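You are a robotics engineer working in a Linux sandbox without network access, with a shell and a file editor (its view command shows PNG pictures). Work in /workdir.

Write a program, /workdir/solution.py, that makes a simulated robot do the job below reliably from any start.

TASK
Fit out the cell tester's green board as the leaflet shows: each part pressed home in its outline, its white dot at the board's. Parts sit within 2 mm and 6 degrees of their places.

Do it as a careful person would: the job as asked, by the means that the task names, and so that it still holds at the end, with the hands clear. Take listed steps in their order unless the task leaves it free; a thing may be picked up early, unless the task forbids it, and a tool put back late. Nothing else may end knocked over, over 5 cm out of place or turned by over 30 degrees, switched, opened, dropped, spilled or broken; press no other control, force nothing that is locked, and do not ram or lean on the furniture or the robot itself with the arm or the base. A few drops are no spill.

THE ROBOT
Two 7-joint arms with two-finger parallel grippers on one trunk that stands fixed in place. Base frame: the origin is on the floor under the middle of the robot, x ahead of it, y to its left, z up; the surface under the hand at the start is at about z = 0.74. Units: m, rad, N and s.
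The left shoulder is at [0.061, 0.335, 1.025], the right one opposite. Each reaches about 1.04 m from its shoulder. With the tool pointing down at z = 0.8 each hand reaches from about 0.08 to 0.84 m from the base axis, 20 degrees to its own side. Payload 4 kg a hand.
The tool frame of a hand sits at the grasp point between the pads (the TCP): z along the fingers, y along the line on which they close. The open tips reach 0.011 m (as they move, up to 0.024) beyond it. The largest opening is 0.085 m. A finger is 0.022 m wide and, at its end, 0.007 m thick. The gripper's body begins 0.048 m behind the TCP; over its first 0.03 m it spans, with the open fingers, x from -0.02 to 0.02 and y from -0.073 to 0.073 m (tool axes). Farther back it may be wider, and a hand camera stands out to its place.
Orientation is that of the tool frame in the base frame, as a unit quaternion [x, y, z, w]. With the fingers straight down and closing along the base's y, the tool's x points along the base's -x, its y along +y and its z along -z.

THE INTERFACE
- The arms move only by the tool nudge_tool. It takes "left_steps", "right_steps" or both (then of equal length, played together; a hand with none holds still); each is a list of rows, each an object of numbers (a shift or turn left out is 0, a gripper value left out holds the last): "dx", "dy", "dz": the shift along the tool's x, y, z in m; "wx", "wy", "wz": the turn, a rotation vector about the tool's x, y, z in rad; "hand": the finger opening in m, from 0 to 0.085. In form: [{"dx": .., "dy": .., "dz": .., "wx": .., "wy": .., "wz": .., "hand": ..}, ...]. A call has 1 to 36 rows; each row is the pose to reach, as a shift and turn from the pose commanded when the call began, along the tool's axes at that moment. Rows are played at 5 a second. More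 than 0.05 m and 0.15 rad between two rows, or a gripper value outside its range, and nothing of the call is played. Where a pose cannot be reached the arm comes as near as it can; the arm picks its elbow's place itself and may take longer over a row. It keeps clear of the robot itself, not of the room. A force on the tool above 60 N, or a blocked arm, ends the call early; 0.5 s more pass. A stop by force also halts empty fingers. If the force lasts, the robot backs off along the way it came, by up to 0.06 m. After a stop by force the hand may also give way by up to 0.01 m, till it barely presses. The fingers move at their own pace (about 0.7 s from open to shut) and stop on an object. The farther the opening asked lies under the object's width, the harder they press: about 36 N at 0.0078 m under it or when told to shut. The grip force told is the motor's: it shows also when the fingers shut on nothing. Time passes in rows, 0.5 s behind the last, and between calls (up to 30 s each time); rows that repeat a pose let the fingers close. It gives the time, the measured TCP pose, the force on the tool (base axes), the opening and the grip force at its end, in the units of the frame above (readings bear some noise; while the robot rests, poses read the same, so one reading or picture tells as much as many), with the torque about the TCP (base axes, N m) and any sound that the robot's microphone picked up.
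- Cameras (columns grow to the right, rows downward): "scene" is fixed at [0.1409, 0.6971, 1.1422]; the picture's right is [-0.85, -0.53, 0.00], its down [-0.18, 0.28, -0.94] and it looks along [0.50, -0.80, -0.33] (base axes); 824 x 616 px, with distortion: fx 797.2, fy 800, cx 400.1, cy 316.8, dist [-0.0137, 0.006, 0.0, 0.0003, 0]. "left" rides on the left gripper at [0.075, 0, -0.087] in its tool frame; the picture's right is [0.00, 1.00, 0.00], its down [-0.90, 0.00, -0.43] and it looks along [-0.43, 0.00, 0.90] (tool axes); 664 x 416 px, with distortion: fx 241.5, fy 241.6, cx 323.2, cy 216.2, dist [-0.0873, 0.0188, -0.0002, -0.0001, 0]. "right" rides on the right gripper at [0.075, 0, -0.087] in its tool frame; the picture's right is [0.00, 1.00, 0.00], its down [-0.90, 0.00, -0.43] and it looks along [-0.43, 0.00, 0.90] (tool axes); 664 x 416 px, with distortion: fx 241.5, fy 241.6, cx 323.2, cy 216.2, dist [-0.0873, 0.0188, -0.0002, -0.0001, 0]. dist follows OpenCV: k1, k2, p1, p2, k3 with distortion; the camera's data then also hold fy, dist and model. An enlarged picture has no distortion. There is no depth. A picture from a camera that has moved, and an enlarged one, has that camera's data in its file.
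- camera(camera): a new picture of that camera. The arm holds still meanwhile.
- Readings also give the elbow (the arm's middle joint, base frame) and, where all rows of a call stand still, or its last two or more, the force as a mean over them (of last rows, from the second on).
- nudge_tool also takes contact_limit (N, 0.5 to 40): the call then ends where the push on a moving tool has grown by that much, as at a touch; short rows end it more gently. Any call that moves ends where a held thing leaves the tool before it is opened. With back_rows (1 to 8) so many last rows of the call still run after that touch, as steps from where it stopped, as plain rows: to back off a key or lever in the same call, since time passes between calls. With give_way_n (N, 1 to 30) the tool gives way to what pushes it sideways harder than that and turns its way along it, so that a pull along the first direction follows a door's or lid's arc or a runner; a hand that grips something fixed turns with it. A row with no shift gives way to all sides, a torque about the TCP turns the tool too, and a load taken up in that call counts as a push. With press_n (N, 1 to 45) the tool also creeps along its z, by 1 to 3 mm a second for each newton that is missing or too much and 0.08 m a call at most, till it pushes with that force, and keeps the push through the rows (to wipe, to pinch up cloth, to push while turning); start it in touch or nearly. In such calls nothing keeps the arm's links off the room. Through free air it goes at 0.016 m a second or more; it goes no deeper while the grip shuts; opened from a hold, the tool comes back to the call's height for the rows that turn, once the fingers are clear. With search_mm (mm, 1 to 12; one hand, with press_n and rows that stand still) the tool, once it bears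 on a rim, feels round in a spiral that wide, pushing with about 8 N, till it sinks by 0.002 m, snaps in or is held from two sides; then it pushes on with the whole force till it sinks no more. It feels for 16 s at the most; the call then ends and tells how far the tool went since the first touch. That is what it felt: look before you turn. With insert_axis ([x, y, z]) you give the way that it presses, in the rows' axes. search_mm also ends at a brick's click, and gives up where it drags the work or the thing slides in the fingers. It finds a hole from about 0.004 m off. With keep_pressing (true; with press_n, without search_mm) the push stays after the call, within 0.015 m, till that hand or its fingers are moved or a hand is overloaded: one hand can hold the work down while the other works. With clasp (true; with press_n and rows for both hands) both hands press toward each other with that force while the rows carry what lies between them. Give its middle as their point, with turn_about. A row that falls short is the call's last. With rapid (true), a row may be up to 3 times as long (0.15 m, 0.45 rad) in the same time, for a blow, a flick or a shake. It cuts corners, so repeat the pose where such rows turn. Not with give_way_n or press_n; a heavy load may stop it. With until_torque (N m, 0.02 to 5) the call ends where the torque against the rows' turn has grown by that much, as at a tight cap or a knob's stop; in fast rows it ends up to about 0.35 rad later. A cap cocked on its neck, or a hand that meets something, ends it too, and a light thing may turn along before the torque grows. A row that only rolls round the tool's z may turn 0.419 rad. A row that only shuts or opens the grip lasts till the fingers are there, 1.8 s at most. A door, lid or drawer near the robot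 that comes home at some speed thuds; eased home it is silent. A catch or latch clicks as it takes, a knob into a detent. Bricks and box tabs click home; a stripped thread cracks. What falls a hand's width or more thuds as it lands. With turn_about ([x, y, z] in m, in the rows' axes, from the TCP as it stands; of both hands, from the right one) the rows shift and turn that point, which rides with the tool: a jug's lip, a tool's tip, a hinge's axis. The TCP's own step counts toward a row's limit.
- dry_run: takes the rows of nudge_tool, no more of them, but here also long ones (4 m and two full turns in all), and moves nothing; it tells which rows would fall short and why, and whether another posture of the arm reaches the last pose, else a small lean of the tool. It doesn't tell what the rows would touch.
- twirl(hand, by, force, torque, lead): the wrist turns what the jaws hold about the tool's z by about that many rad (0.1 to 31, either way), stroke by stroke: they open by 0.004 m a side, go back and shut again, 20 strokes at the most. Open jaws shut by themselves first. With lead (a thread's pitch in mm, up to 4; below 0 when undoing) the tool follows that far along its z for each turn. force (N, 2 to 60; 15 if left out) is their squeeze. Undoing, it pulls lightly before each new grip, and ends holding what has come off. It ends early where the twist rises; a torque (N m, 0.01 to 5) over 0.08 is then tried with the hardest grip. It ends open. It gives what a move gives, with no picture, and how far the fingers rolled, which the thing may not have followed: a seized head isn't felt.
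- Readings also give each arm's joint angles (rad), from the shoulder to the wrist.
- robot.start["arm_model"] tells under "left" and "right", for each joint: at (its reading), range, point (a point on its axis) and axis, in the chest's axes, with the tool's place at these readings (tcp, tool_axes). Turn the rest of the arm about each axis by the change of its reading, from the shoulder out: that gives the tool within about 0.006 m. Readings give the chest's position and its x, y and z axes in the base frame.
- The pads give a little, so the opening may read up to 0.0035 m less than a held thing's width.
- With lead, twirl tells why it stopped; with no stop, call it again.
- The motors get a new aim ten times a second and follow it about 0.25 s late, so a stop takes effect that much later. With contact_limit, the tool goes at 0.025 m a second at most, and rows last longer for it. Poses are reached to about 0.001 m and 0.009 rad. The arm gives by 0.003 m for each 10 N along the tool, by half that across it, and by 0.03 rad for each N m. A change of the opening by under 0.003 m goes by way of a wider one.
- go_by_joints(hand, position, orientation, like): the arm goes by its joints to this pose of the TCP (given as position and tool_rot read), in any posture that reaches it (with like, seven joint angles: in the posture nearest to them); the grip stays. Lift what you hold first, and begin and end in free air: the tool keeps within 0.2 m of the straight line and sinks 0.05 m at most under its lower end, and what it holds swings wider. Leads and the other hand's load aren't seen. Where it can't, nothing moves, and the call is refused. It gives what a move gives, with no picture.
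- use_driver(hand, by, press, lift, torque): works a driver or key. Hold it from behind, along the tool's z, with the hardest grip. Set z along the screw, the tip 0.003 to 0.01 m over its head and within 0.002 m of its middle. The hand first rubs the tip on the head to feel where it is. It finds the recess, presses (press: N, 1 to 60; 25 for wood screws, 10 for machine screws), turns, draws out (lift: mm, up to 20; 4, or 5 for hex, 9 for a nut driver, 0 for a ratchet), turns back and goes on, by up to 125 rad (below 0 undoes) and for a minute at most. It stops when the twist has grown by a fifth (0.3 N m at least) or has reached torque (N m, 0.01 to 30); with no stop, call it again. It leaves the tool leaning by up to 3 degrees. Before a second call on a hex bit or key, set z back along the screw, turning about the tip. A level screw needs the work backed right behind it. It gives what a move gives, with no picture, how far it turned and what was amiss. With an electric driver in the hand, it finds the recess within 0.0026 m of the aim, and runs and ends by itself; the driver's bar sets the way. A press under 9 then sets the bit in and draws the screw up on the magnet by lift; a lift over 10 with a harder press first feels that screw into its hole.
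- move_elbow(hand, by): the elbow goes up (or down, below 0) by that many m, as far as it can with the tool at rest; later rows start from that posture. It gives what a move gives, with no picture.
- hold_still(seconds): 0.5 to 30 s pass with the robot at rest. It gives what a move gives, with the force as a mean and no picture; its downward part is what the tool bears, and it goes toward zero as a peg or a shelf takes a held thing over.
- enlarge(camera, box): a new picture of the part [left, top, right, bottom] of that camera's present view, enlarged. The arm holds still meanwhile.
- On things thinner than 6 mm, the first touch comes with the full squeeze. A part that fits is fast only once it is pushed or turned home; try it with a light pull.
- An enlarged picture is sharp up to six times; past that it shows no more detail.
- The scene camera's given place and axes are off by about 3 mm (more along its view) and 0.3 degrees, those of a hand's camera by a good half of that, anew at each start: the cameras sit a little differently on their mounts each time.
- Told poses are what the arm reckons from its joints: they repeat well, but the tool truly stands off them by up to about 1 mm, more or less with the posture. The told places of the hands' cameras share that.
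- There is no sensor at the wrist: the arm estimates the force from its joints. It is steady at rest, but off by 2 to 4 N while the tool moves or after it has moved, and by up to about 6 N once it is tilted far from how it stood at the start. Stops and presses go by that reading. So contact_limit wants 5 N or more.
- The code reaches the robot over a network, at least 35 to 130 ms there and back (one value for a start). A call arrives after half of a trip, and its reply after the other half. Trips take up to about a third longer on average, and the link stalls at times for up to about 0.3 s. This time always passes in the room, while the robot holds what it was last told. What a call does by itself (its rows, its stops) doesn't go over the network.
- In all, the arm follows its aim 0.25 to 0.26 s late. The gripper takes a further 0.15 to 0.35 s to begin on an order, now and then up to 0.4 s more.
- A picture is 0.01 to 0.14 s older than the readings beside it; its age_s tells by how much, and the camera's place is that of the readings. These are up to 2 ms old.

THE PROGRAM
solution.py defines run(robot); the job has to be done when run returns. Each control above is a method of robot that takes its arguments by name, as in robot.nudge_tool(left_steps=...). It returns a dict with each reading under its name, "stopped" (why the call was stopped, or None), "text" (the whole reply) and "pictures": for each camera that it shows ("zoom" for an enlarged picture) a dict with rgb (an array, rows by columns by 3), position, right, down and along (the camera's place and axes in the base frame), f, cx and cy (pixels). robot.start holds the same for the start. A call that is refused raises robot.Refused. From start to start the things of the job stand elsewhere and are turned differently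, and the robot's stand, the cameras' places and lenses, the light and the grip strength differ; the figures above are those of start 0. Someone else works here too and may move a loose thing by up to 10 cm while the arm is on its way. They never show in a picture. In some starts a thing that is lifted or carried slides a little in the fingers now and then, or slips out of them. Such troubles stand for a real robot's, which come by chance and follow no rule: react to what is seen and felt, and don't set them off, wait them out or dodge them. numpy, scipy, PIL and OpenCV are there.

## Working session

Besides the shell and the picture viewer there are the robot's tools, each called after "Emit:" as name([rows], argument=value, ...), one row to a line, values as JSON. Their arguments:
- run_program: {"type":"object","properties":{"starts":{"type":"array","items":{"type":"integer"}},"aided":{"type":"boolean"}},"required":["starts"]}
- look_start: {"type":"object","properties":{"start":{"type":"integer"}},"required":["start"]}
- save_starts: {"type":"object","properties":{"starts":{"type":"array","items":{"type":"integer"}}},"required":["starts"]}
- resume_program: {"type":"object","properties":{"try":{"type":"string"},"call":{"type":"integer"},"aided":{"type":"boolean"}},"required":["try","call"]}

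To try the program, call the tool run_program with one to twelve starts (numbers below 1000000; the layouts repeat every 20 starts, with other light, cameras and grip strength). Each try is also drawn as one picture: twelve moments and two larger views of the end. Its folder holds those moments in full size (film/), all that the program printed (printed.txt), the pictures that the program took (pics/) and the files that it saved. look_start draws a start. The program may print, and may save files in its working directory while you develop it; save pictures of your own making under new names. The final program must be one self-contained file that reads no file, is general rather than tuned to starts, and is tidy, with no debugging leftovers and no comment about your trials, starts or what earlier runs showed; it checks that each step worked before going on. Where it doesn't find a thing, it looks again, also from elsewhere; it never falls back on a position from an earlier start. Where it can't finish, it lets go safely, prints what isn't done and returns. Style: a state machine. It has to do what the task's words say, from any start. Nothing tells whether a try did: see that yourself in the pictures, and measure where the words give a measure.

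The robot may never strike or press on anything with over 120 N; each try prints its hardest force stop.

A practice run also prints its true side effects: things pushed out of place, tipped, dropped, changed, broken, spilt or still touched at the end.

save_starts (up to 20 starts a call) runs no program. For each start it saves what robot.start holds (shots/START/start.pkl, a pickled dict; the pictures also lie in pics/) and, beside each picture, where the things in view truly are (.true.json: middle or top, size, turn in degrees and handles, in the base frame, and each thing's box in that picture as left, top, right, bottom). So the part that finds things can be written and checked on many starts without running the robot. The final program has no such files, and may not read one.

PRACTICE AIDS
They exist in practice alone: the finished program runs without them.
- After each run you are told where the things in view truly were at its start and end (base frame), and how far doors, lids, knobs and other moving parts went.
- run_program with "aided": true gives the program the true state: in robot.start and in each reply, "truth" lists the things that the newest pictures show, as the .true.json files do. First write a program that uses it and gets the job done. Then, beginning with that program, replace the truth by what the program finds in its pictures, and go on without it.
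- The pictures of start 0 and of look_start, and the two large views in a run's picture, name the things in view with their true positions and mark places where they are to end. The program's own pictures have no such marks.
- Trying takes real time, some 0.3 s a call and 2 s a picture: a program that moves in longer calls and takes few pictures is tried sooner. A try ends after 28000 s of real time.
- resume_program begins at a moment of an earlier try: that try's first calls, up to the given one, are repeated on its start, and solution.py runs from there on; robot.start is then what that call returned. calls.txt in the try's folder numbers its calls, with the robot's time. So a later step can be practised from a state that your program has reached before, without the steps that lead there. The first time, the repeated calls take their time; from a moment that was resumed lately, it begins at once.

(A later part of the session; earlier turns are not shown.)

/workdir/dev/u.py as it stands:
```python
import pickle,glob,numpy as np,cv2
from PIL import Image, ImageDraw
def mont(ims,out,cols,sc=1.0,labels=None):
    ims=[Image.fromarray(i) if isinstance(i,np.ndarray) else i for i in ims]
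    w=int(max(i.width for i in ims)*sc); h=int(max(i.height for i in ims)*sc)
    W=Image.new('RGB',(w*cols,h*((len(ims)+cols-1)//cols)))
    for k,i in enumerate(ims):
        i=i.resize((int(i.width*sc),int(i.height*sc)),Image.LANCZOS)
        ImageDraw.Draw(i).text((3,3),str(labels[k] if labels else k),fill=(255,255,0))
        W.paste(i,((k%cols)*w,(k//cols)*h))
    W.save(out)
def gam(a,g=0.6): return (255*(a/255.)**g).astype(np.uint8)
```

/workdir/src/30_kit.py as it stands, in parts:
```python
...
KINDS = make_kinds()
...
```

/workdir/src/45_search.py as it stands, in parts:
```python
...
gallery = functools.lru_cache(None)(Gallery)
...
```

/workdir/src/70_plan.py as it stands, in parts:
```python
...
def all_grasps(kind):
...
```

```bash
cd /workdir; cat src/75_pilot.py src/80_scout.py
```

```text
# ---------------------------------------------------------------- moving through free air

TRAVEL_HEIGHT = 0.08


def sweep(start, end, turns):
    """Poses from one pose to another, along which place, lean and yaw change evenly."""
    (lean, yaw), (end_lean, end_yaw) = lean_and_yaw(start[:3, :3]), lean_and_yaw(end[:3, :3])
    spin, tilt, shift = wrapped(end_yaw - yaw) + 2 * math.pi * turns, end_lean - lean, end[:3, 3] - start[:3, 3]
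    count = max(3, math.ceil(max(np.linalg.norm(shift) / 0.04, (abs(spin) + np.linalg.norm(tilt)) / 0.135)))
    return np.array([frame(tool_axes(yaw + spin * t, lean + tilt * t), start[:3, 3] + shift * t)
                     for t in np.linspace(0, 1, count + 1)])


def through(poses):
    """The rows that lead through some poses, from the first."""
    return [row for start, end in zip(poses, poses[1:]) for row in straight(start, end)]


class Pilot:
    """Takes the arms from pose to pose, over the low things and round the tall ones."""

    DETOURS = np.array([(0, 0, 0), (-0.04, 0, 0.04), (-0.09, 0, 0.06), (-0.16, 0, 0.1), (0.07, 0, 0.05)])

    def __init__(self, link, world):
        self.link, self.world = link, world

    def tall_things(self, arm):
        other = self.link.other(arm)
        return self.world.leaflet + other.body.at(other.pose)

    def ways(self, arm, goal):
        """Ways to a pose at the height for travel, the best first."""
        body, tall, found = arm.body, self.tall_things(arm), []
        wanted = min(body.room([arm.aim, goal], tall, 0.03).min(), 0.03)
        for turns, detour in itertools.product((0, -1, 1), self.DETOURS):
            way = sweep(arm.aim, goal, turns)
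            way[:, :3, 3] += np.sin(np.linspace(0, math.pi, len(way)))[:, None] * detour
            way[:, 2, 3] += np.maximum(self.world.level + TRAVEL_HEIGHT - body.lowest(way), 0)
            way = np.array([arm.within_reach(pose, 0.008) for pose in way])
            last = np.unwrap(arm.posture(way)[3])
            last += 2 * math.pi * round((arm.reading("joint angles")[6] - last[0]) / (2 * math.pi))
            if abs(last[-1]) > 3.6:
                continue
            room = body.room(way, tall, 0.03).min()
            if room > min(wanted - 0.003, 0.008):
                cost = 0.02 * len(way) + 5 * np.linalg.norm(detour) + 100 * max(wanted - room, 0)
                found.append((cost + np.minimum(arm.strain(way), 10).mean() + 4 * max(abs(last[-1]) - 2.6, 0), way))
        return [way for _, way in sorted(found, key=lambda entry: entry[0])]

    def fly(self, arm, goal, opening=None):
        """Goes to a pose by the best way that the arm can follow; tells whether there was one."""
        rows = straight(arm.aim, goal)
        if len(rows) > 2 or arm.body.room(rows, self.world.obstacles() + self.tall_things(arm)).min() < 0.004:
            ways = (through([arm.aim, way[0], *way, way[-1], goal]) for way in self.ways(arm, goal)[:5])
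            rows = next((rows for rows in ways if arm.would_reach(rows)), None)
            if rows is None:
                return False
        if not arm.play(rows, opening):
            raise Trouble(f"the {arm.name} arm was held up on its way")
        return True

    def parking(self, arm, yaw):
        return frame(tool_axes(yaw), (0.34, arm.side * 0.54, self.world.level + 0.23))

    def park(self, arm):
        """Takes an arm to its own side, out of the other's way; tells whether it got there."""
        if np.linalg.norm(arm.pose[:3, 3] - self.parking(arm, 0)[:3, 3]) < 0.03:
            return True
        yaw = np.clip(arm.side * lean_and_yaw(arm.aim[:3, :3])[1] % (2 * math.pi), 1.5, 4.5)
        yaws = yaw if abs(arm.posture(arm.aim)[3]) < 2 else math.pi, 1.5, 4.5
        return any(self.fly(arm, self.parking(arm, arm.side * yaw)) for yaw in yaws)

    def unwind(self, arm):
        """Brings an arm back to an easy posture, by its joints."""
        if not self.park(arm):
            return
        pose = frame(tool_axes(math.pi), arm.pose[:3, 3])
        like = [*self.link.robot.start[f"{arm.name}_joint angles"][:6], 0.0]
        self.link.call("go_by_joints", hand=arm.name, position=list(pose[:3, 3]),
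                       orientation=list(Rotation.from_matrix(pose[:3, :3]).as_quat()), like=like)
        arm.aim, arm.resting = arm.pose, False

    def travel(self, arm, goal, opening=None, alone=True):
        """Goes to a pose; unless the two hands are to meet, the other arm makes room first."""
        other = self.link.other(arm)
        if alone and min(arm.side * (pose[1, 3] - other.pose[1, 3]) for pose in (arm.aim, goal)) < 0.4:
            self.park(other)
        if not self.fly(arm, goal, opening):
            self.unwind(arm)
            if not self.fly(arm, goal, opening):
                raise Trouble(f"the {arm.name} arm finds no way")
        arm.settle(goal, 0.002)

    def vantage(self, point, distance, wish):
        """An arm and a pose from which its camera sees a point; wish prices the lines of sight."""
        found = []
        for arm in self.link.arms:
            axes = np.array([arm.aim[:3, :3], *(tool_axes(yaw * DEG, lean) for yaw in range(0, 360, 30) for lean in SLIGHT_LEANS + leans(40))])
            for sight in (turn(-angle * DEG * EY) @ EZ for angle in (4, 22)):
                poses = np.array([frame(a, point - a @ (arm.camera[:3, 3] + distance * sight)) for a in axes])
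                turning = angles_between(axes, arm.aim[:3, :3])
                cost = wish(axes @ sight) + arm.strain(poses) + 0.25 * turning + 0.5 * (1 + axes[:, 2, 2])
                cost += np.linalg.norm(poses[:, :3, 3] - arm.aim[:3, 3], axis=1) + 8 * np.maximum(-0.05 - arm.side * poses[:, 1, 3], 0)
                cost[arm.body.room(poses, self.world.leaflet, 0.03) < 0.02] = np.inf
                found += [(cost[k], arm, poses[k]) for k in np.argsort(cost)[:40] if np.isfinite(cost[k])]
        obstacles = self.world.obstacles()
        others = obstacles[obstacles.distances(point)[0] > 0.008]
        for _, arm, pose in sorted(found, key=lambda entry: entry[0]):
            if arm.body.room(pose, obstacles, 0.02)[0] > 0.015 and not others.hide(point[None], apply(pose, arm.camera[:3, 3]))[0]:
                return arm, pose
        raise Trouble("there is no place to look from")


# ---------------------------------------------------------------- looking round

GOOD_EDGES, FAIR_EDGES = 0.68, 0.45


def from_above(tried=()):
    """A price for lines of sight: steep ones are cheap, unless they have been tried."""
    def wish(sights):
        return 4 * (1 + sights[:, 2]) + sum(3 * ramp(sights @ sight, 0.9, 0.08) for sight in tried)
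    return wish


def from_low_down(tried):
    """A price for lines of sight: shallow ones are cheap, the more so across those that have been tried."""
    def wish(sights):
        bearings = unit(sights * (1, 1, 0))
        return 60 * (sights[:, 2] + 0.42) ** 2 + sum(6 * (bearings @ unit(sight * (1, 1, 0))) ** 2 for sight in tried)
    return wish


def facing(normal):
    """A price for lines of sight: those are cheap that slant down on an upright face, from either side."""
    return lambda sights: 30 * (sights[:, 2] + 0.83) ** 2 + 3 * (sights @ np.cross(normal, EZ)) ** 2


def along(direction):
    """A price for lines of sight that stray from a direction."""
    return lambda sights: 40 * (1 - sights @ unit(direction))


class Scout:
    """Finds the things on the bench, and keeps the world's model up to date."""

    def __init__(self, link, world, pilot):
        self.link, self.world, self.pilot = link, world, pilot
        self.tiles = {arm: [] for arm in link.arms}

    def station(self, arm, x, y):
        """Takes two wide pictures of the bench from over a place."""
        level = self.world.level
        self.pilot.travel(arm, arm.within_reach(frame(tool_axes(arm.side * math.pi / 2), (x, y, level + 0.21)), 0.03), 0.06)
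        if not arm.calibrated:
            arm.calibrate()
        views = [arm.look(np.array([x + ahead, y - arm.side * 0.025, level]), 0.15) for ahead in (-0.09, 0.13)]
        self.tiles[arm] += views
        arm.gain = colour_gain(self.tiles[arm])
        for view in self.tiles[arm]:
            view.gain = arm.gain
        return views

    def fit_board(self, views):
        """Looks for the green board in some pictures; tells whether it was found."""
        rough = rough_board(views, self.world.board[2, 3])
        starts = [] if rough is None else [rough, rough @ frame(turn(math.pi * EZ))]
        hold = stiffness(0.01, (1e-5, 1e-5, 0.1))
        fits = [fit(BOARD, start @ frame(None, step), views, (6, 4, 2.5, 1.5, 1, 0.6), hold, others=self.world.part_boxes())
                for start in starts for step in 4 * MM * np.array([EX, -EX, EY, -EY])]
        shares = [edge_share(BOARD, pose, views, self.world.part_boxes()) for pose in fits]
        if max(shares, default=0) < 0.35:
            return False
        self.world.move_board(fits[np.argmax(shares)])
        return True

    def board_seen(self, arm, views):
        """The board's pose as an arm has it just now, from close pictures."""
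        others = self.world.part_boxes() + arm.body.at(arm.pose)[len(arm.shape):]
        hold, prior = stiffness(0.003, 0.01), self.world.board
        middle = views[-1].on_level(np.array(views[-1].rgb.shape[1::-1]) / 2, prior[2, 3])
        for steps in ([(0, 0)], itertools.product((-4, 0, 4), repeat=2)):
            fits = [fit(BOARD, shifted(prior, np.array([*step, 0]) * MM), views, (3, 2, 1.4, 1, 0.6, 0.4), hold, prior, others, middle)
                    for step in steps]
            share, k = max((edge_share(BOARD, pose, views, others), k) for k, pose in enumerate(fits))
            if share > FAIR_EDGES:
                return fits[k]
        self.fit_board([self.look_at(prior[:3, 3], 0.2, from_above(), 0.33)])
        raise Trouble("the board is not where it was")

    def survey(self, shift=0.0):
        """Takes pictures of the whole bench, and finds the board, the trays and the leaflet in them."""
        x, y = self.world.board[:2, 3]
        views = [view for arm in self.link.arms for aside in (0.03, 0.21, 0.39)
                 for view in self.station(arm, x - 0.03 - shift, y + arm.side * (aside + shift))]
        found = self.fit_board(views)
        self.world.trays = find_trays(views, self.world.level)
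        self.world.leaflet = find_leaflet(views, self.world.board, self.world.level)
        return views if found else []

    def spots(self, kind, charts):
        """Places on some charts where a part of a kind may lie, the most promising first."""
        world, found = self.world, []
        for _, point in sorted((spot for chart in charts for spot in chart.spots(kind)), key=lambda spot: -spot[0]):
            on_level = world.over_board(point) == (point[2] > world.board[2, 3])
            if on_level and world.leaflet.distances(point).min() > 0.014 and all(np.linalg.norm(point - other) > 0.018 for other in found):
                found.append(point)
        return found

    def find_parts(self, views, kinds, on_board=False):
        """Examines the likely places in some pictures till no part of these kinds is missing."""
        world = self.world
        charts = [Chart(view, z) for view in views for z in (world.level + 0.012, world.board[2, 3] + 0.009)[:1 + on_board]]
        leads = {kind: [(point, []) for point in self.spots(kind, charts)] for kind in kinds}
        for _ in range(7):
            known, due = world.part_boxes() + BOARD.solid[:-2].at(world.board).grown(-2 * MM), []
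            for kind, queue in leads.items():
                queue[:] = [lead for lead in queue if known.distances(lead[0]).min() > 0.004]
                due += [(kind, *queue.pop(0)) for _ in queue[:max(world.missing(kind), 0)]]
            for kind, point, tried in sorted(due, key=lambda lead: lead[1][1]):
                if self.examine(kind, point, tried):
                    leads[kind].insert(len(tried) - 1, (point, tried))

    def look_at(self, point, radius, wish, distance=0.22):
        arm, pose = self.pilot.vantage(point, distance, wish)
        self.pilot.travel(arm, pose)
        return arm.look(point, radius)

    def sightings(self, kind, view, point, part=None):
        """Poses that a part near a point may have in a picture, the best first."""
        others = (self.world.part_boxes(part) + self.world.sockets()).near(point, 0.08)
        found = []
        for holder in self.world.holders(kind):
            if kind.name == "card" and np.linalg.norm(holder[:2, 3] - point[:2]) < 0.02:
                found += standing_card(view, holder, others)
        if max((sighting.edges for sighting in found), default=0) < FAIR_EDGES:
            aim = view.on_level(view.project(point)[0], max(self.world.floor(point) + 0.009, self.world.level + 0.012))
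            spots = [spot for _, spot in Chart(view, aim[2]).spots(kind, 0.15) if np.linalg.norm(spot - aim) < 0.02]
            found += recognise(kind, view, min(spots, key=lambda spot: np.linalg.norm(spot - aim), default=aim), others)
        if part:
            pose = refine(kind, part.pose, view, (2.5, 1.5, 1, 0.6, 0.4), others=others)
            evidence, edges, colour = judge(kind, pose, view, others)
            found.append(Sighting(pose, evidence + 0.05 * abs(evidence), edges, colour))
        return sorted(found, key=lambda sighting: -sighting.evidence)

    def examine(self, kind, point, tried):
        """Looks closely at a place, along a line of sight not yet tried, and notes a part that lies there.

        Tells whether the place is worth another look.
        """
        view = self.look_at(point, kind.radius + 0.022, from_above(tried))
        tried.append(unit(point - view.eye))
        best = self.sightings(kind, view, point)[0]
        if best.evidence > 0 and best.edges > GOOD_EDGES - 0.05 * len(tried):
            self.world.parts.append(Part(kind, self.world.rested(kind, best.pose, view.eye)))
            return False
        return len(tried) < 3 and best.edges > 0.25 and best.colour > 0.4

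    def confirm(self, arm, part):
        """Looks at a part from where the arm is and notes its pose; tells whether it is still there."""
        kind = part.kind
        view = arm.look(part.middle, kind.radius + 0.018)
        best = self.sightings(kind, view, part.middle, part)[0]
        if best.edges < FAIR_EDGES or best.evidence <= 0:
            return False
        pose = self.world.rested(kind, best.pose, view.eye)
        alike = kind.twin(pose, part.pose, kind.likeness(pose))
        shift, angle = gap(alike, part.pose)
        part.sure = part.sure and shift < 0.005 and angle < 0.2
        part.pose = respun(kind, alike, view)
        return True

    def find_turn(self, part):
        """Looks from low down for the dot or the pins, where the view from above leaves a part's turn open."""
        kind, axis = part.kind, part.pose[:3, 2]
        if kind.likeness(part.pose) != kind.symmetry:
            spins, evidence, tried = spins_of(kind), 0, []
            for _ in range(2 if kind.round else 1):
                if axis[2] > 0.7:
                    wish = from_low_down(tried)
                else:
                    wish = along(axis - EZ + (len(tried) - 0.5) * np.cross(axis, EZ) if kind.round else -axis - 0.8 * EZ)
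                view = self.look_at(part.middle, kind.radius + 0.006, wish, 0.17)
                tried.append(unit(part.middle - view.eye))
                pose = kind.twin(refine(kind, part.pose, view, (3, 2, 1.2, 1.2), 0.03), part.pose, 0)
                evidence += np.array([judge(kind, pose @ spin, view)[0] for spin in spins])
            part.pose = part.pose @ spins[evidence.argmax()]
        part.sure = True

    def search(self, kind, point, on_board=False):
        """Looks for a missing part round a place, and failing that over the whole bench."""
        self.find_parts([self.look_at(point, 0.14, from_above(), 0.3)], [kind], on_board)
        for shift in (0.0, 0.06):
            if self.world.missing(kind) > 0:
                self.find_parts(self.survey(shift), [kind], on_board or shift > 0)

    def in_slot(self, slot, view, board):
        """How high over its seat a slot's part stands in a picture, or None if it is not seen there."""
        kind, others = slot.kind, self.world.part_boxes(slot.part)
        seat = board @ inverse(self.world.board) @ slot.part.pose
        hold = stiffness((0.1 * MM, 0.1 * MM, 0.003), 0.01)
        fits = [fit(kind.shape, shifted(seat, height * MM * EZ), [view], (1.4, 1, 0.6, 0.4), hold, others=others) for height in (-1, 1, 3, 5, 7)]
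        best = likeliest(kind, fits, view, others + BOARD.solid[:-2].at(board).near(seat[:3, 3], 0.03))
        offset = best.pose[:3, 3] - seat[:3, 3]
        there = best.edges > FAIR_EDGES and best.evidence > 0 and math.hypot(*offset[:2]) < 0.003 and kind.angle(best.pose, seat) < 0.25
        return offset[2] if there else None
```

```bash
cd /workdir; cat src/90_job.py; cat dev/harness.py; cat dev/build.sh
```

```text
# ---------------------------------------------------------------- the job

BENCH_LEVEL = 0.74
HOVER = 0.004
FEEL, TOUCH, PRESS = 6.0, 9.0, 24.0
MOST_STEPS = 70


def widest_spare(grasp, pose, obstacles):
    """How much wider than the part the hand may open round it."""
    obstacles = obstacles.near(pose[:3, 3], 0.15)
    wanted = min(grasp.room(pose, obstacles)[0] - 0.3 * MM, 2 * MM)
    return next(spare for spare in (0.014, ROOMY, 0.009, 0.007, TIGHT) if grasp.room(pose, obstacles, spare)[0] > wanted)


class Job:
    """The state machine. Each state does one step, checks it, and gives the state that comes next."""

    def __init__(self, robot):
        self.link = Link(robot)
        board = rough_board([plain_view(robot.start["pictures"]["scene"])], BENCH_LEVEL + BOARD_HEIGHT)
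        if board is None:
            board = frame(turn(-EZ * math.pi / 2), (*np.mean(WORKSPACE, 1), BENCH_LEVEL + BOARD_HEIGHT))
        self.world = World(board)
        self.world.leaflet = find_leaflet([], board, BENCH_LEVEL)
        self.pilot = Pilot(self.link, self.world)
        self.scout = Scout(self.link, self.world, self.pilot)
        self.slot, self.part, self.plan, self.seat = self.world.slots[0], None, NO_PLAN, None
        self.surveyed = self.checked = False

    @property
    def arm(self):
        return self.plan.arm

    def run(self):
        state = self.survey
        while state:
            self.slot.steps += 1
            try:
                if self.slot.steps == MOST_STEPS:
                    raise Trouble(f"the {self.slot.kind.name} takes too many tries")
                state = state()
            except (Trouble, self.link.robot.Refused) as trouble:
                print("Trouble:", trouble)
                self.slot.troubles += 1
                state = self.recover if self.slot.steps < MOST_STEPS + 8 else None
        undone = [slot.kind.name for slot in self.world.slots if not slot.done]
        print("Not fitted: " + ", ".join(undone) if undone else "All parts are fitted.")

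    # ---- states that find things

    def survey(self):
        """Finds the board, the trays and the parts."""
        views = self.scout.survey(0.03 * (self.slot.troubles % 3))
        if not views:
            self.slot.steps += 15
            raise Trouble("the green board was not found")
        card = KINDS["card"]
        self.world.parts = [Part(card, holder) for holder in self.world.holders(card)]
        self.scout.find_parts(views, KINDS.values())
        self.surveyed = True
        return self.choose

    def choose(self):
        """Takes up the leaflet's next place, and a part for it."""
        slot = next((slot for slot in self.world.slots if not slot.done and slot.steps < MOST_STEPS), None)
        if slot is None:
            return self.finish if self.checked else self.check
        self.slot = slot
        if slot.part:
            return self.verify
        parts = self.world.loose(slot.kind)
        if not parts:
            return self.search
        self.part = min(parts, key=lambda part: part.troubles // 2 - self.world.over_board(part.middle) - part.middle[1] - (part is self.part))
        return self.approach

    def search(self):
        """Looks for a part that is not where it was."""
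        kind, known = self.slot.kind, list(self.world.parts)
        lost = self.part if self.part and self.part.kind is kind and self.part not in known else None
        point = (lost.middle if lost else self.world.board[:3, 3]) * (1, 1, 0) + self.world.level * EZ
        self.part = None
        self.scout.search(kind, point, bool(lost and lost.handled))
        if not self.world.loose(kind):
            self.slot.steps += 20
            raise Trouble(f"no {kind.name} was found")
        self.part = next((part for part in self.world.parts if part not in known), None)
        return self.choose

    def approach(self):
        """Brings a hand before the part, and sees that it lies as the plan has it."""
        part = self.part
        for _ in range(4):
            if not part.sure:
                self.scout.find_turn(part)
            self.plan, planned = Planner(self.world, self.link, part, self.slot, part.pose[2, :3] + 0.05 * EX).from_table(), part.pose
            if isinstance(self.plan.way, Shove):
                return self.shove
            if not self.arm:
                self.world.parts.remove(part)
                self.slot.steps += 5
                return self.search
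            grasp = self.plan.grasp
            room = grasp.room(planned, self.world.obstacles(part))[0]
            self.slot.tried.append((self.arm, planned @ grasp.poses[0]))
            self.pilot.travel(self.arm, back(planned @ grasp.poses[0], STANDOFF), grasp.widths[0] + 0.014)
            self.slot.tried.pop()
            if not self.scout.confirm(self.arm, part):
                self.world.parts.remove(part)
                return self.search
            shift, angle = gap(planned, part.pose)
            if part.sure and shift < 0.008 and angle < 0.15 and grasp.room(part.pose, self.world.obstacles(part))[0] > min(room, MM) - 0.6 * MM:
                return self.pick
        raise Trouble(f"the {part.kind.name} is seen differently each time")

    # ---- states that move a part

    def shove(self):
        """Slides a leaning part off its prop, so that it lies flat."""
        arm, (start, stroke) = self.arm, self.plan.way
        self.slot.shoves += 1
        self.pilot.travel(arm, shifted(start, STANDOFF * EZ), 0.03)
        planned = self.part.pose
        if self.scout.confirm(arm, self.part) and gap(planned, self.part.pose)[0] < 0.006:
            arm.grip(0.0)
            start = shifted(start, (self.part.pose - planned)[:3, 3])
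            if arm.go(start, step=0.005, contact_limit=FEEL):
                arm.go(shifted(start, stroke), step=0.003, contact_limit=TOUCH)
            arm.go(shifted(arm.aim, STANDOFF * EZ - 0.2 * stroke), step=0.01)
        self.world.parts.remove(self.part)
        return self.search

    def take(self, arm, grasp, pose, spare, feel=False):
        """Closes a hand on a part that has this pose, if need be with the tips down on the floor beside it."""
        tool, width = pose @ grasp.poses[0], grasp.widths[0]
        arm.go(back(tool, 0.03), width + spare)
        arm.settle(back(tool, 0.03), 0.7 * MM)
        free = arm.go(tool, step=0.005, contact_limit=TOUCH) and arm.settle(tool, 0.7 * MM, contact_limit=TOUCH)
        if gap(arm.pose, tool)[0] < 0.003:
            if feel and not (free and arm.lift(-0.004, 0.7 * MM, contact_limit=FEEL)):
                arm.lift(tip_reach(width) - tip_reach(width + spare))
            arm.grip(0.0)
            if -0.004 < arm.width - width < 0.002 and arm.width > 0.001:
                arm.held = arm.taken = frame(None, (inverse(arm.pose) @ tool)[:3, 3] * (1, 0, 1)) @ inverse(grasp.poses[0])
                arm.load = self.part
                return
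            arm.grip(width + spare)
        arm.go(back(tool, STANDOFF))
        self.slot.tried.append((arm, tool))
        self.part.troubles += 1
        raise Trouble(f"the {self.part.kind.name} was not gripped")

    def pick(self):
        """Takes the part from where it lies."""
        arm, part, grasp = self.arm, self.part, self.plan.grasp
        obstacles = self.world.obstacles(part)
        floored = grasp.room(shifted(part.pose, -2.5 * MM * EZ), obstacles, boxes=slice(0, 2))[0] < 0
        self.take(arm, grasp, part.pose, widest_spare(grasp, part.pose, obstacles), floored and grasp.holding[0] > 0.5)
        self.world.parts.remove(part)
        part.handled = True
        way_out = part.pose[:3, 2] if part.kind.name == "card" and part.pose[2, 2] > 0.9 else EZ
        if not (arm.go(shifted(arm.aim, 0.012 * way_out), step=0.004) and arm.lift(0.04)):
            raise Trouble(f"the {part.kind.name} did not come up")
        return self.inspect

    def measure_hold(self, arm):
        """Sees how the part sits in a hand. Gives the picture, and tells whether the part has slid."""
        kind, tool = self.part.kind, arm.pose
        prior, before = tool @ arm.taken, arm.held
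        middle = apply(prior, kind.middle)
        view = arm.look(middle, kind.radius + 0.005)
        if arm.width < 0.001:
            raise Trouble(f"the {kind.name} has left the hand")
        y, sight = tool[:3, 1], unit(middle - view.eye)
        axes = axes_along(sight, y)
        firm, loose = stiffness((0.0005, 0.002, 0.0003), (0.008, 0.02, 0.02), axes), stiffness((0.0005, 0.003, 0.002), (0.15, 0.02, 0.02), axes)

        def tried(hold, slides, tilts):
            starts = [shifted(turned(prior, tilt * y, middle), slide * MM * axes[:, 1]) for slide in slides for tilt in tilts]
            return likeliest(kind, [fit(kind.shape, start, [view], (2, 1.4, 1, 0.6, 0.4), hold, about=middle) for start in starts], view)

        best, slid = tried(firm, (-1.5, 0, 1.5), (0,)), tried(loose, (-3, 0, 3), (-0.15, 0, 0.15))
        if slid.edges < GOOD_EDGES - 0.1:
            slid = tried(loose, range(-9, 10, 3), np.arange(-0.75, 0.8, 0.15))
        if slid.edges > best.edges + 0.06 and slid.evidence > best.evidence or np.linalg.norm(apply(best.pose, kind.middle) - middle) > 0.002:
            best = slid
        if best.edges < FAIR_EDGES:
            raise Trouble(f"the {kind.name} is not seen in the hand")
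        arm.held = inverse(tool) @ respun(kind, kind.twin(best.pose, tool @ before, 0) if kind.round else best.pose, view)
        shift, angle = gap(arm.held, before)
        if best is slid or angle > 0.15:
            arm.taken = arm.held
        return view, shift > 0.0025 or angle > 0.1

    def inspect(self):
        """Decides where the part goes next, from how it sits in the hand."""
        arm = self.arm
        self.measure_hold(arm)
        plan = Planner(self.world, self.link, self.part, self.slot, arm.held[1, :3]).from_hand(arm)
        if not plan.arm:
            return self.put_aside
        self.plan = plan
        return {Seating: self.align, Handover: self.hand_over, Resting: self.set_down}[type(plan.way)]

    def hand_over(self):
        """Passes the part to the other hand."""
        giver, taker, kind = self.arm, self.link.other(self.arm), self.part.kind
        grasp = self.plan.way.grasp
        self.pilot.travel(giver, self.plan.way.pose @ inverse(giver.held))
        if self.measure_hold(giver)[1]:
            return self.inspect
        self.slot.passes += 1
        pose = giver.pose @ giver.held
        self.pilot.travel(taker, back(pose @ grasp.poses[0], STANDOFF), grasp.widths[0] + ROOMY, alone=False)
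        taker.go(back(pose @ grasp.poses[0], 0.03))
        middle = apply(pose, kind.middle)
        view = taker.look(middle, kind.radius + 0.008)
        hold = stiffness((0.002, 0.002, 0.0005), 0.005, view.pose[:3, :3])
        starts = [shifted(pose, view.pose[:3, :2] @ step * MM) for step in itertools.product((-2.5, 0, 2.5), repeat=2)]
        best = likeliest(kind, [fit(kind.shape, start, [view], (2, 1.4, 1, 0.6, 0.4), hold, pose, about=middle) for start in starts], view)
        self.take(taker, grasp, best.pose if best.edges > FAIR_EDGES else pose, ROOMY)
        giver.load = None
        giver.grip(self.plan.grasp.widths[0] + TIGHT)
        giver.go(back(giver.aim, STANDOFF + 0.02), step=0.02)
        self.plan = self.plan._replace(arm=taker, grasp=grasp)
        return self.inspect

    def let_go(self, arm, pose):
        """Opens a hand round a part that has this pose, and lifts it clear."""
        part, grasp = arm.load, present_grasp(arm.load.kind, arm.held)
        arm.grip(grasp.widths[0] + widest_spare(grasp, pose, self.world.obstacles()))
        arm.load, part.pose = None, pose
        self.world.parts.append(part)
        arm.lift(0.025, 0.008)

    def set_down(self):
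        """Lays the part on the table, to take it anew."""
        arm, pose = self.arm, self.plan.way.pose
        self.slot.rests += 1
        self.pilot.travel(arm, shifted(pose, 0.01 * EZ) @ inverse(arm.held))
        arm.lift(-0.013, 0.001, contact_limit=FEEL)
        if arm.width < 0.001:
            raise Trouble(f"the {self.part.kind.name} has left the hand")
        self.part.sure = not self.part.kind.round
        self.let_go(arm, pose)
        return self.choose

    def put_aside(self):
        """Lays the part on the table as it hangs in the hand."""
        arm, kind = self.arm, self.part.kind
        tool = arm.aim if arm.aim[2, 2] < -0.8 else frame(tool_axes(lean_and_yaw(arm.aim[:3, :3])[1]))
        pose = tool @ arm.held
        pose = shifted(pose, self.world.free_spot() - apply(pose, kind.middle))
        self.plan = self.plan._replace(way=Resting(shifted(pose, (self.world.level - arm.body.lowest(pose @ inverse(arm.held))) * EZ)))
        return self.set_down

    # ---- states that seat a part

    def align(self):
        """Holds the part just over its socket, judging both in the same pictures."""
        arm, slot = self.arm, self.slot
        spin = inverse(self.world.board @ slot.local) @ self.plan.way.seat
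        above = frame(None, (slot.lead_in + HOVER) * EZ)
        self.seat = self.plan.way.seat
        self.pilot.travel(arm, shifted(self.seat @ above, 0.003 * EZ) @ inverse(arm.held))
        for _ in range(4):
            view, slid = self.measure_hold(arm)
            if slid:
                return self.inspect
            self.seat = self.scout.board_seen(arm, [view, arm.look(self.seat[:3, 3], 0.06)]) @ slot.local @ spin
            shift, angle = gap(arm.pose @ arm.held, self.seat @ above)
            arm.settle(self.seat @ above @ inverse(arm.held))
            if shift < 0.004 and angle < 0.03:
                return self.enter
        raise Trouble(f"the {slot.kind.name} does not come to rest over its socket")

    def short_of_home(self):
        return (self.arm.pose @ self.arm.held - self.seat)[2, 3]

    def enter(self):
        """Feeds the pins into the socket; where they meet its rim, the hand feels round for the opening."""
        arm, slot = self.arm, self.slot
        snaps, rim = self.link.snaps, slot.lead_in - 1.3 * MM
        arm.lift(3 * MM - self.short_of_home(), 0.002, contact_limit=FEEL)
        arm.rest()
        if self.short_of_home() > rim and self.link.snaps == snaps:
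            arm.play([arm.aim] * 3, press_n=10.0, search_mm=3.0, insert_axis=list(arm.aim[:3, :3].T @ -EZ))
        slot.snapped = self.link.snaps > snaps
        if not slot.snapped and (self.short_of_home() > rim or arm.width < 0.001):
            slot.misses += 1
            raise Trouble(f"the {slot.kind.name} does not enter its socket")
        return self.press

    def bear_down(self, arm, way):
        """Presses down in small steps, by so far at most, till the part snaps home or the force is used up."""
        snaps, floor, idle = self.link.snaps, arm.pose[2, 3] - way, min(arm.force[2], 2.0)
        for _ in range(20):
            if self.link.snaps > snaps or arm.pose[2, 3] < floor or arm.force[2] - idle > PRESS or not arm.lift(-MM):
                break
        arm.rest()
        return self.link.snaps > snaps

    def press(self):
        """Presses the part home and lets go."""
        arm, slot = self.arm, self.slot
        slot.snapped = slot.snapped or self.bear_down(arm, self.short_of_home() + 0.003)
        arm.go(shifted(arm.pose, -0.5 * MM * EZ))
        self.part.seated, slot.part, slot.pushes = True, self.part, 0
        self.let_go(arm, self.plan.way.seat)
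        return self.verify

    def verify(self):
        """Looks whether the part sits in its place."""
        slot, part = self.slot, self.slot.part
        arm, pose = self.pilot.vantage(part.middle, 0.17, facing(self.world.board[:3, 1]))
        self.pilot.travel(arm, pose)
        views = [arm.look(part.middle, radius) for radius in (part.kind.radius + 0.005, 0.06)]
        self.seat = self.scout.board_seen(arm, views) @ inverse(self.world.board) @ part.pose
        height = self.scout.in_slot(slot, views[0], self.seat @ inverse(part.pose) @ self.world.board)
        if height is not None and height < 2 * MM and (slot.snapped or slot.pushes) or slot.snapped and slot.pushes:
            slot.done = True
            return self.choose
        if slot.snapped or height is not None and slot.pushes < 2:
            self.plan = self.plan._replace(arm=arm)
            return self.push
        self.world.parts.remove(part)
        self.part, part.seated, slot.part = part, False, None
        return self.search

    def push(self):
        """Presses on the part's top with shut fingers."""
        arm, slot = self.arm, self.slot
        slot.pushes += 1
        top = apply(self.seat, slot.kind.flat)
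        tools = np.array([back(frame(tool_axes(yaw * DEG, lean), top), tip_reach(0.0)) for yaw in range(0, 360, 30) for lean in SLIGHT_LEANS])
        cost = arm_costs(arm, tools) + 20 * (1 + tools[:, 2, 2]) + 0.1 * angles_between(tools[:, :3, :3], arm.aim[:3, :3])
        cost += room_cost(2.5 * MM - hand_boxes(0.0).room(tools, self.world.obstacles(slot.part)))
        if not np.isfinite(cost).any():
            raise Trouble(f"there is no way to press on the {slot.kind.name}")
        tool = shifted(tools[cost.argmin()], 0.014 * EZ)
        self.pilot.travel(arm, tool, 0.0)
        arm.settle(tool, 0.7 * MM)
        snaps = self.link.snaps
        arm.lift(-0.016, 0.002, contact_limit=FEEL)
        slot.snapped |= self.link.snaps > snaps or self.bear_down(arm, arm.pose[2, 3] - tool[2, 3] + 0.018)
        arm.lift(0.03, 0.008)
        return self.verify

    # ---- states for troubles and for the end

    def recover(self):
        """Lifts the hands clear, and sees what has become of the part."""
        lost = False
        for arm in self.link.arms:
            arm.rest()
            arm.aim = arm.pose
            if arm.load and arm.width < 0.002:
                lost, arm.load.pose, arm.load = True, arm.pose @ arm.held, None
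            arm.lift(max(self.world.level + TRAVEL_HEIGHT - arm.body.lowest(arm.aim), 0), 0.01)
        holder = next((arm for arm in self.link.arms if arm.load), None)
        if holder:
            self.plan = self.plan._replace(arm=holder)
            return self.inspect if self.slot.troubles % 3 and self.slot.steps < MOST_STEPS else self.put_aside
        if not self.surveyed:
            return self.survey if self.slot.steps < MOST_STEPS else None
        return self.search if lost and self.slot.steps < MOST_STEPS else self.choose

    def check(self):
        """Looks over the whole board once more; a part that is not seen in its place gets another turn."""
        self.checked = True
        world = self.world
        arm, pose = self.pilot.vantage(world.board[:3, 3], 0.24, facing(world.board[:3, 1]))
        self.pilot.travel(arm, pose)
        board = self.scout.board_seen(arm, [arm.look(world.board[:3, 3], 0.09)])
        for slot in world.slots:
            if slot.done:
                slot.done = self.scout.in_slot(slot, arm.look(slot.part.middle, slot.kind.radius + 0.005), board) is not None
        return self.choose

    def finish(self):
        for arm in self.link.arms:
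            self.pilot.park(arm)


def run(robot):
    Job(robot).run()


# ================= dev harness =================
import pickle as _pk, time as _tm, traceback as _tb
_F=open('log.txt','w',buffering=1); _V=[]; _S={'job':None,'t':0,'n':0,'state':''}
def _log(*a): print(f"{_S['t']:6.1f} #{_S['n']}",*a,file=_F)
def _f(v,k=1,d=1): return '['+' '.join(f'{x*k:.{d}f}' for x in np.ravel(v))+']'
def _rel(P): return _f(P[:3,3],1e3)+_f(turn_vector(P[:3,:3]),1/DEG)
_call=Link.call
def _lcall(self,c,**k):
    if _S['t']>_LIMIT: raise KeyboardInterrupt('time')
    r=_call(self,c,**k); _S['t']=r.get('t',_S['t']); _S['n']+=1
    if r.get('truth'): _S['truth']=r['truth']
    if c not in('enlarge','hold_still'):
        ex=[l for l in r['text'].split('\n') if l and not l.startswith(('left_','right_','chest','t:','left joints','right joints'))]
        opt={a:b for a,b in k.items() if not a.endswith('_steps') and a!='insert_axis'}
        a=[x for x in self.arms if x.name+'_steps' in k or k.get('hand')==x.name][0]
        if opt or ex or r.get('stopped') or _S['state'] in('enter','push'):
            _log('   ',c[:5],a.name[0],opt,'pos',_f(a.pose[:3,3],1e3),'F',_f(a.force),'w',f'{a.width*1e3:.1f}',('TOUCH' if 'as much as was asked' in r['stopped'] else r['stopped']) if r.get('stopped') else '',' | '.join(l for l in ex if not l.startswith('stopped'))[:300])
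        if a.reading('elbow')[2]<1.0: _log('    low elbow',a.name,a.reading('elbow'))
    return r
Link.call=_lcall
_would=Arm.would_reach
def _w(self,poses):
    r=_would(self,poses); _S['n']+=1
    if not r:
        st=math.ceil(len(poses)/34); _S['n']+=1
        try: _log('    ',len(poses),self.link.robot.dry_run(**{f"{self.name}_steps": self.rows(poses[::-1][::st][::-1])})['text'][:400].replace('\n',' | '))
        except Exception as e: _log('    refused',e)
    if not r: _log('    dry-run short',self.name,_f(poses[-1][:3,3],1e3),_f(self.posture(poses[-1]),1,2),self.reading('joint angles'))
    return r
Arm.would_reach=_w
_look=Arm.look
def _lk(self,point,radius):
    v=_look(self,point,radius); v.n=len(_V)
    _V.append(dict(pose=v.pose,f=v.f,centre=v.centre,jpg=cv2.imencode('.jpg',v.rgb[...,::-1],[1,97,cv2.IMWRITE_JPEG_SAMPLING_FACTOR,cv2.IMWRITE_JPEG_SAMPLING_FACTOR_444])[1],cover=(v.cover.poses,v.cover.halves),gain=v.gain,arm=self.name,tool=self.pose,width=self.width,state=_S['state'],t=_S['t'],call=_S['n'],point=point,items=[],truth=_S.get('truth')))
    _S['view']=v
    return v
Arm.look=_lk
def _item(view,name,pose): _V[view.n]['items'].append((name,pose))
def _wrap(cls,name,after):
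    fn=getattr(cls,name)
    @functools.wraps(fn)
    def w(self,*a,**k):
        t=_tm.process_time(); r=fn(self,*a,**k); after(self,r,_tm.process_time()-t,*a,**k); return r
    setattr(cls,name,w)
def _tilt(P): return f'tilt {math.degrees(math.acos(np.clip(P[2,2],-1,1))):.0f}'
def _a_sight(self,r,dt,kind,view,point,part=None):
    b=r[0]; _item(view,kind.name,b.pose); _log(f'    v{view.n} sight {kind.name} ev {b.evidence:.0f} e {b.edges:.2f} c {b.colour:.2f} at',_f(apply(b.pose,kind.middle),1e3),_tilt(b.pose),f'{dt:.1f}s')
_wrap(Scout,'sightings',_a_sight)
def _a_board(self,r,dt,arm,views):
    for v in views: _item(v,'board',r)
    _log(f'    v{views[-1].n} board',_rel(inverse(self.world.board)@r),f'{edge_share(BOARD,r,views,self.world.part_boxes()+arm.body.at(arm.pose)[len(arm.shape):]):.2f}')
_wrap(Scout,'board_seen',_a_board)
def _a_turn(self,r,dt,part):
    if part.kind.likeness(part.pose)!=part.kind.symmetry: _item(_S['view'],part.kind.name,part.pose); _log(f'    v{_S["view"].n} turn',_f(part.pose[:3,0],1,2))
_wrap(Scout,'find_turn',_a_turn)
_wrap(Scout,'survey',lambda s,r,dt,*a:_log('    board',_rel(s.world.board),'trays',len(s.world.trays),'cal',[a.calibrated for a in s.link.arms],f'{dt:.0f}s'))
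_mh=Job.measure_hold
def _m(self,arm):
    old=arm.held
    try: v,sl=_mh(self,arm)
    except Trouble: _item(_S['view'],self.part.kind.name,arm.pose@old); _log(f'    v{_S["view"].n} hold failed'); raise
    P=arm.pose@arm.held; _item(v,self.part.kind.name,P); m=self.part.kind.middle
    _log(f'    v{v.n} hold d',_f(apply(arm.held,m)-apply(old,m),1e3),_f(turn_vector(arm.held[:3,:3]@old[:3,:3].T),1/DEG),'e %.2f c %.2f'%judge(self.part.kind,P,v)[1:],'SLID' if sl else '','free' if arm.taken is arm.held else ''); return v,sl
Job.measure_hold=_m
def _gd(g):
    T=g.poses[0]; ax='x' if abs(T[0,1])>0.9 else 'y' if abs(T[1,1])>0.9 else 'r'
    return f'{ax}{np.degrees(np.arccos(np.clip(-T[2,2],-1,1))):.0f}@'+_f(apply(T,(0,0,tip_reach(g.widths[0]))),1e3,0)
def _a_plan(self,p,dt,*a,**k):
    _log('    plan',f'{p.arm.name[0]} {type(p.way).__name__} {p.cost:.1f} {_gd(p.grasp)}'+(' > '+_gd(p.way.grasp) if isinstance(p.way,Handover) else '') if p.grasp else f'{p.arm.name[0]} Shove {p.cost:.1f} s0@[0]' if p.arm else 'none',f'{dt:.1f}s')
_wrap(Planner,'from_table',_a_plan); _wrap(Planner,'from_hand',_a_plan)
def _state(name):
    fn=getattr(Job,name)
    @functools.wraps(fn)
    def w(self):
        _S['state']=name; _S['job']=self
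        if name!='choose': _log(name.upper(),self.slot.kind.name+str(self.world.slots.index(self.slot)) if self.slot else '')
        try: r=fn(self)
        except Exception as e: _log('!!!',type(e).__name__,e); raise
        if name=='choose' and self.slot and self.world.slots.index(self.slot)>=_STOP: return self.finish
        return r
    setattr(Job,name,w)
for _n in ('survey','choose','approach','pick','inspect','hand_over','set_down','align','press','verify','recover','put_aside','finish','push','check','search','shove','enter'):
    if hasattr(Job,_n): _state(_n)
_lg=Job.let_go
def _l(self,arm,pose):
    _log('    release at',_rel(inverse(pose)@arm.pose@arm.held),'F',_f(arm.force)); _lg(self,arm,pose)
Job.let_go=_l
_STOP=99; _LIMIT=2300
_run=run
def run(robot):
    try: _run(robot)
    except (Exception,KeyboardInterrupt): _log(_tb.format_exc()); print('CRASH',_tb.format_exc()[-300:])
    _pk.dump(_V,open('views.pkl','wb'))
    j=_S['job']; print('done',sum(s.done for s in j.world.slots),'t',_S['t'])

_st=Arm.settle
def _s(self,pose,tolerance=0.4*MM,**o):
    n=_S['n']; e0=(self.pose[:3,3]-pose[:3,3]); r=_st(self,pose,tolerance,**o)
    if tolerance<0.001: _log('    settle',_f(e0,1e3),'->',_f(self.pose[:3,3]-pose[:3,3],1e3),f'{gap(self.pose,pose)[1]/DEG:.1f}deg',_S['n']-n,'calls')
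    return r
Arm.settle=_s

def _a_slot(self,r,dt,slot,view,board):
    seat=board@inverse(self.world.board)@slot.part.pose; P=shifted(seat,(r or 0)*EZ); _item(view,slot.kind.name,P)
    _log(f'    v{view.n} seen',slot.kind.name,'NONE' if r is None else f'{r*1e3:.1f}')
_wrap(Scout,'in_slot',_a_slot)
_bd=Job.bear_down
def _b(self,arm,way):
    prof=[]; lift=arm.lift; z=lambda P:(P@arm.held-self.seat)[2,3]*1e3 if arm.load else (apply(P,tip_reach(0)*EZ)-apply(self.seat,self.slot.kind.flat))[2]*1e3
    x0=arm.pose[:2,3].copy()
    def l(*a,**k):
        n=self.link.snaps; r=lift(*a,**k); prof.append(f'{z(arm.pose):.1f}/{arm.force[2]:.0f}'+'*'*(self.link.snaps-n)); return r
    prof.append(f'{z(arm.pose):.1f}/{arm.force[2]:.0f}'); arm.lift=l
    try: r=_bd(self,arm,way)
    finally: del arm.lift
    _log('    profile',' '.join(prof),'xy',_f(arm.pose[:2,3]-x0,1e3),'F',_f(arm.force,1,0)); return r
Job.bear_down=_b
#!/bin/bash
# build.sh [final | python statements appended after the harness]
cd /workdir
if [ "$1" = final ]; then cat src/*.py > solution.py; else { cat src/*.py dev/harness.py; echo "$1"; } > solution.py; fi
python3 -c "import ast;ast.parse(open('/workdir/solution.py').read())" && wc -l solution.py
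```

```bash
cd /workdir; cat dev/lib.py | head -30; cat dev/ed.py; cat > /tmp/m.py <<'E'
import sys,time,resource; sys.path.insert(0,'/workdir/dev')
from lib import *
print('base',resource.getrusage(0).ru_maxrss/1e3)
for k in KINDS.values():
    t=time.time(); g=gallery(k); T=g.templates
    print(k.name,T.shape,T.nnz,T.data.dtype,T.indices.dtype,(T.data.nbytes+T.indices.nbytes)/1e6,f'{time.time()-t:.1f}s',resource.getrusage(0).ru_maxrss/1e3)
    t=time.time(); n=len(all_grasps(k)); print('  grasps',n,f'{time.time()-t:.1f}s')
E
python3 /tmp/m.py
```

```text
import glob,sys,pickle,os
_d=os.path.dirname(os.path.dirname(os.path.abspath(__file__)))
for _f in sorted(glob.glob(_d+'/src/*.py')): exec(compile(open(_f).read(),_f,'exec'))
from u import mont,gam
np.set_printoptions(precision=2,suppress=True,linewidth=160)
def draw(view,items,sc=1,crop=None,g=0.7):
    im=cv2.resize(gam(view.rgb,g),None,fx=sc,fy=sc,interpolation=cv2.INTER_CUBIC)
    allp=[]
    for shape,pose in items:
        rows,pts,d,off,cl=match_edges(shape,pose,view,0.5*MM)
        if not len(rows): continue
        px=view.project(pts)[0]; allp.append(px)
        for p,o,c in zip(px,off,cl):
            ok=c>0.3 and abs(o)<0.25*MM
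            cv2.circle(im,tuple(int(round(((x+.5)*sc-.5)*16)) for x in p),14,(0,255,255) if ok else (255,0,255),-1,cv2.LINE_AA,4)
    if crop and allp:
        a=np.vstack(allp); c=((a.min(0)+a.max(0))/2*sc).astype(int)
        im=cv2.getRectSubPix(im,crop,tuple(map(float,c)))
    return im
def dimfit(build,par,groups,fixed=(),reaches=(1.5,1,.6,.4,.4,.3),view_hold=None,sig=1.0):
    """groups: list of [pose, views]; fits the named dimensions together with the poses"""
    names=[k for k in par if k not in fixed]; par=dict(par)
    for reach in reaches:
        sh=build(par); ds=[]
        for k in names:
            s2=build({**par,k:par[k]+1e-4})
            ds.append(s2 if s2.edges.shape==sh.edges.shape else sh)
        H=np.eye(len(names))/sig**2; g=np.zeros(len(names)); st=[]
        for G in groups:
            G[0]=fit(sh,G[0],G[1],(reach,reach),hold=FREE if len(G)<3 else G[2],prior=None if len(G)<4 else G[3])
def sub(f,a,b,n=1):
    import glob
    f=glob.glob(f'/workdir/src/{f}*')[0] if '/' not in f else f
    s=open(f).read(); assert s.count(a)>=1,(f,a); assert n!=1 or s.count(a)==1,('many',f,a); open(f,'w').write(s.replace(a,b))
def between(f,a,b,new):
    import glob
    f=glob.glob(f'/workdir/src/{f}*')[0] if '/' not in f else f
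    s=open(f).read(); i=s.index(a); j=s.index(b,i) if b else len(s); open(f,'w').write(s[:i]+new+s[j:])
base 91.468
processor (9600, 9801) 4803584 float32 int32 38.428672 1.8s 176.224
  grasps 4012 0.3s
radio (9600, 9801) 4372056 float32 int32 34.976448 1.0s 227.06
  grasps 4384 0.3s
display (9600, 8712) 3930428 float32 int32 31.443424 1.3s 257.96
  grasps 3948 0.3s
card (9600, 8712) 3203812 float32 int32 25.630496 0.7s 282.96
  grasps 4594 0.3s
relay (9600, 8712) 3544104 float32 int32 28.352832 0.5s 310.736
  grasps 4544 0.3s
plug (9600, 9801) 3248144 float32 int32 25.985152 0.5s 336.164
  grasps 4796 0.3s
fuse (9600, 7623) 2611084 float32 int32 20.888672 0.5s 356.612
  grasps 4828 0.3s
buzzer (9600, 7623) 3845540 float32 int32 30.76432 0.9s 388.672
  grasps 12348 0.8s
knob (912, 8712) 338700 float32 int32 2.7096 0.1s 391.104
  grasps 13374 0.9s
```

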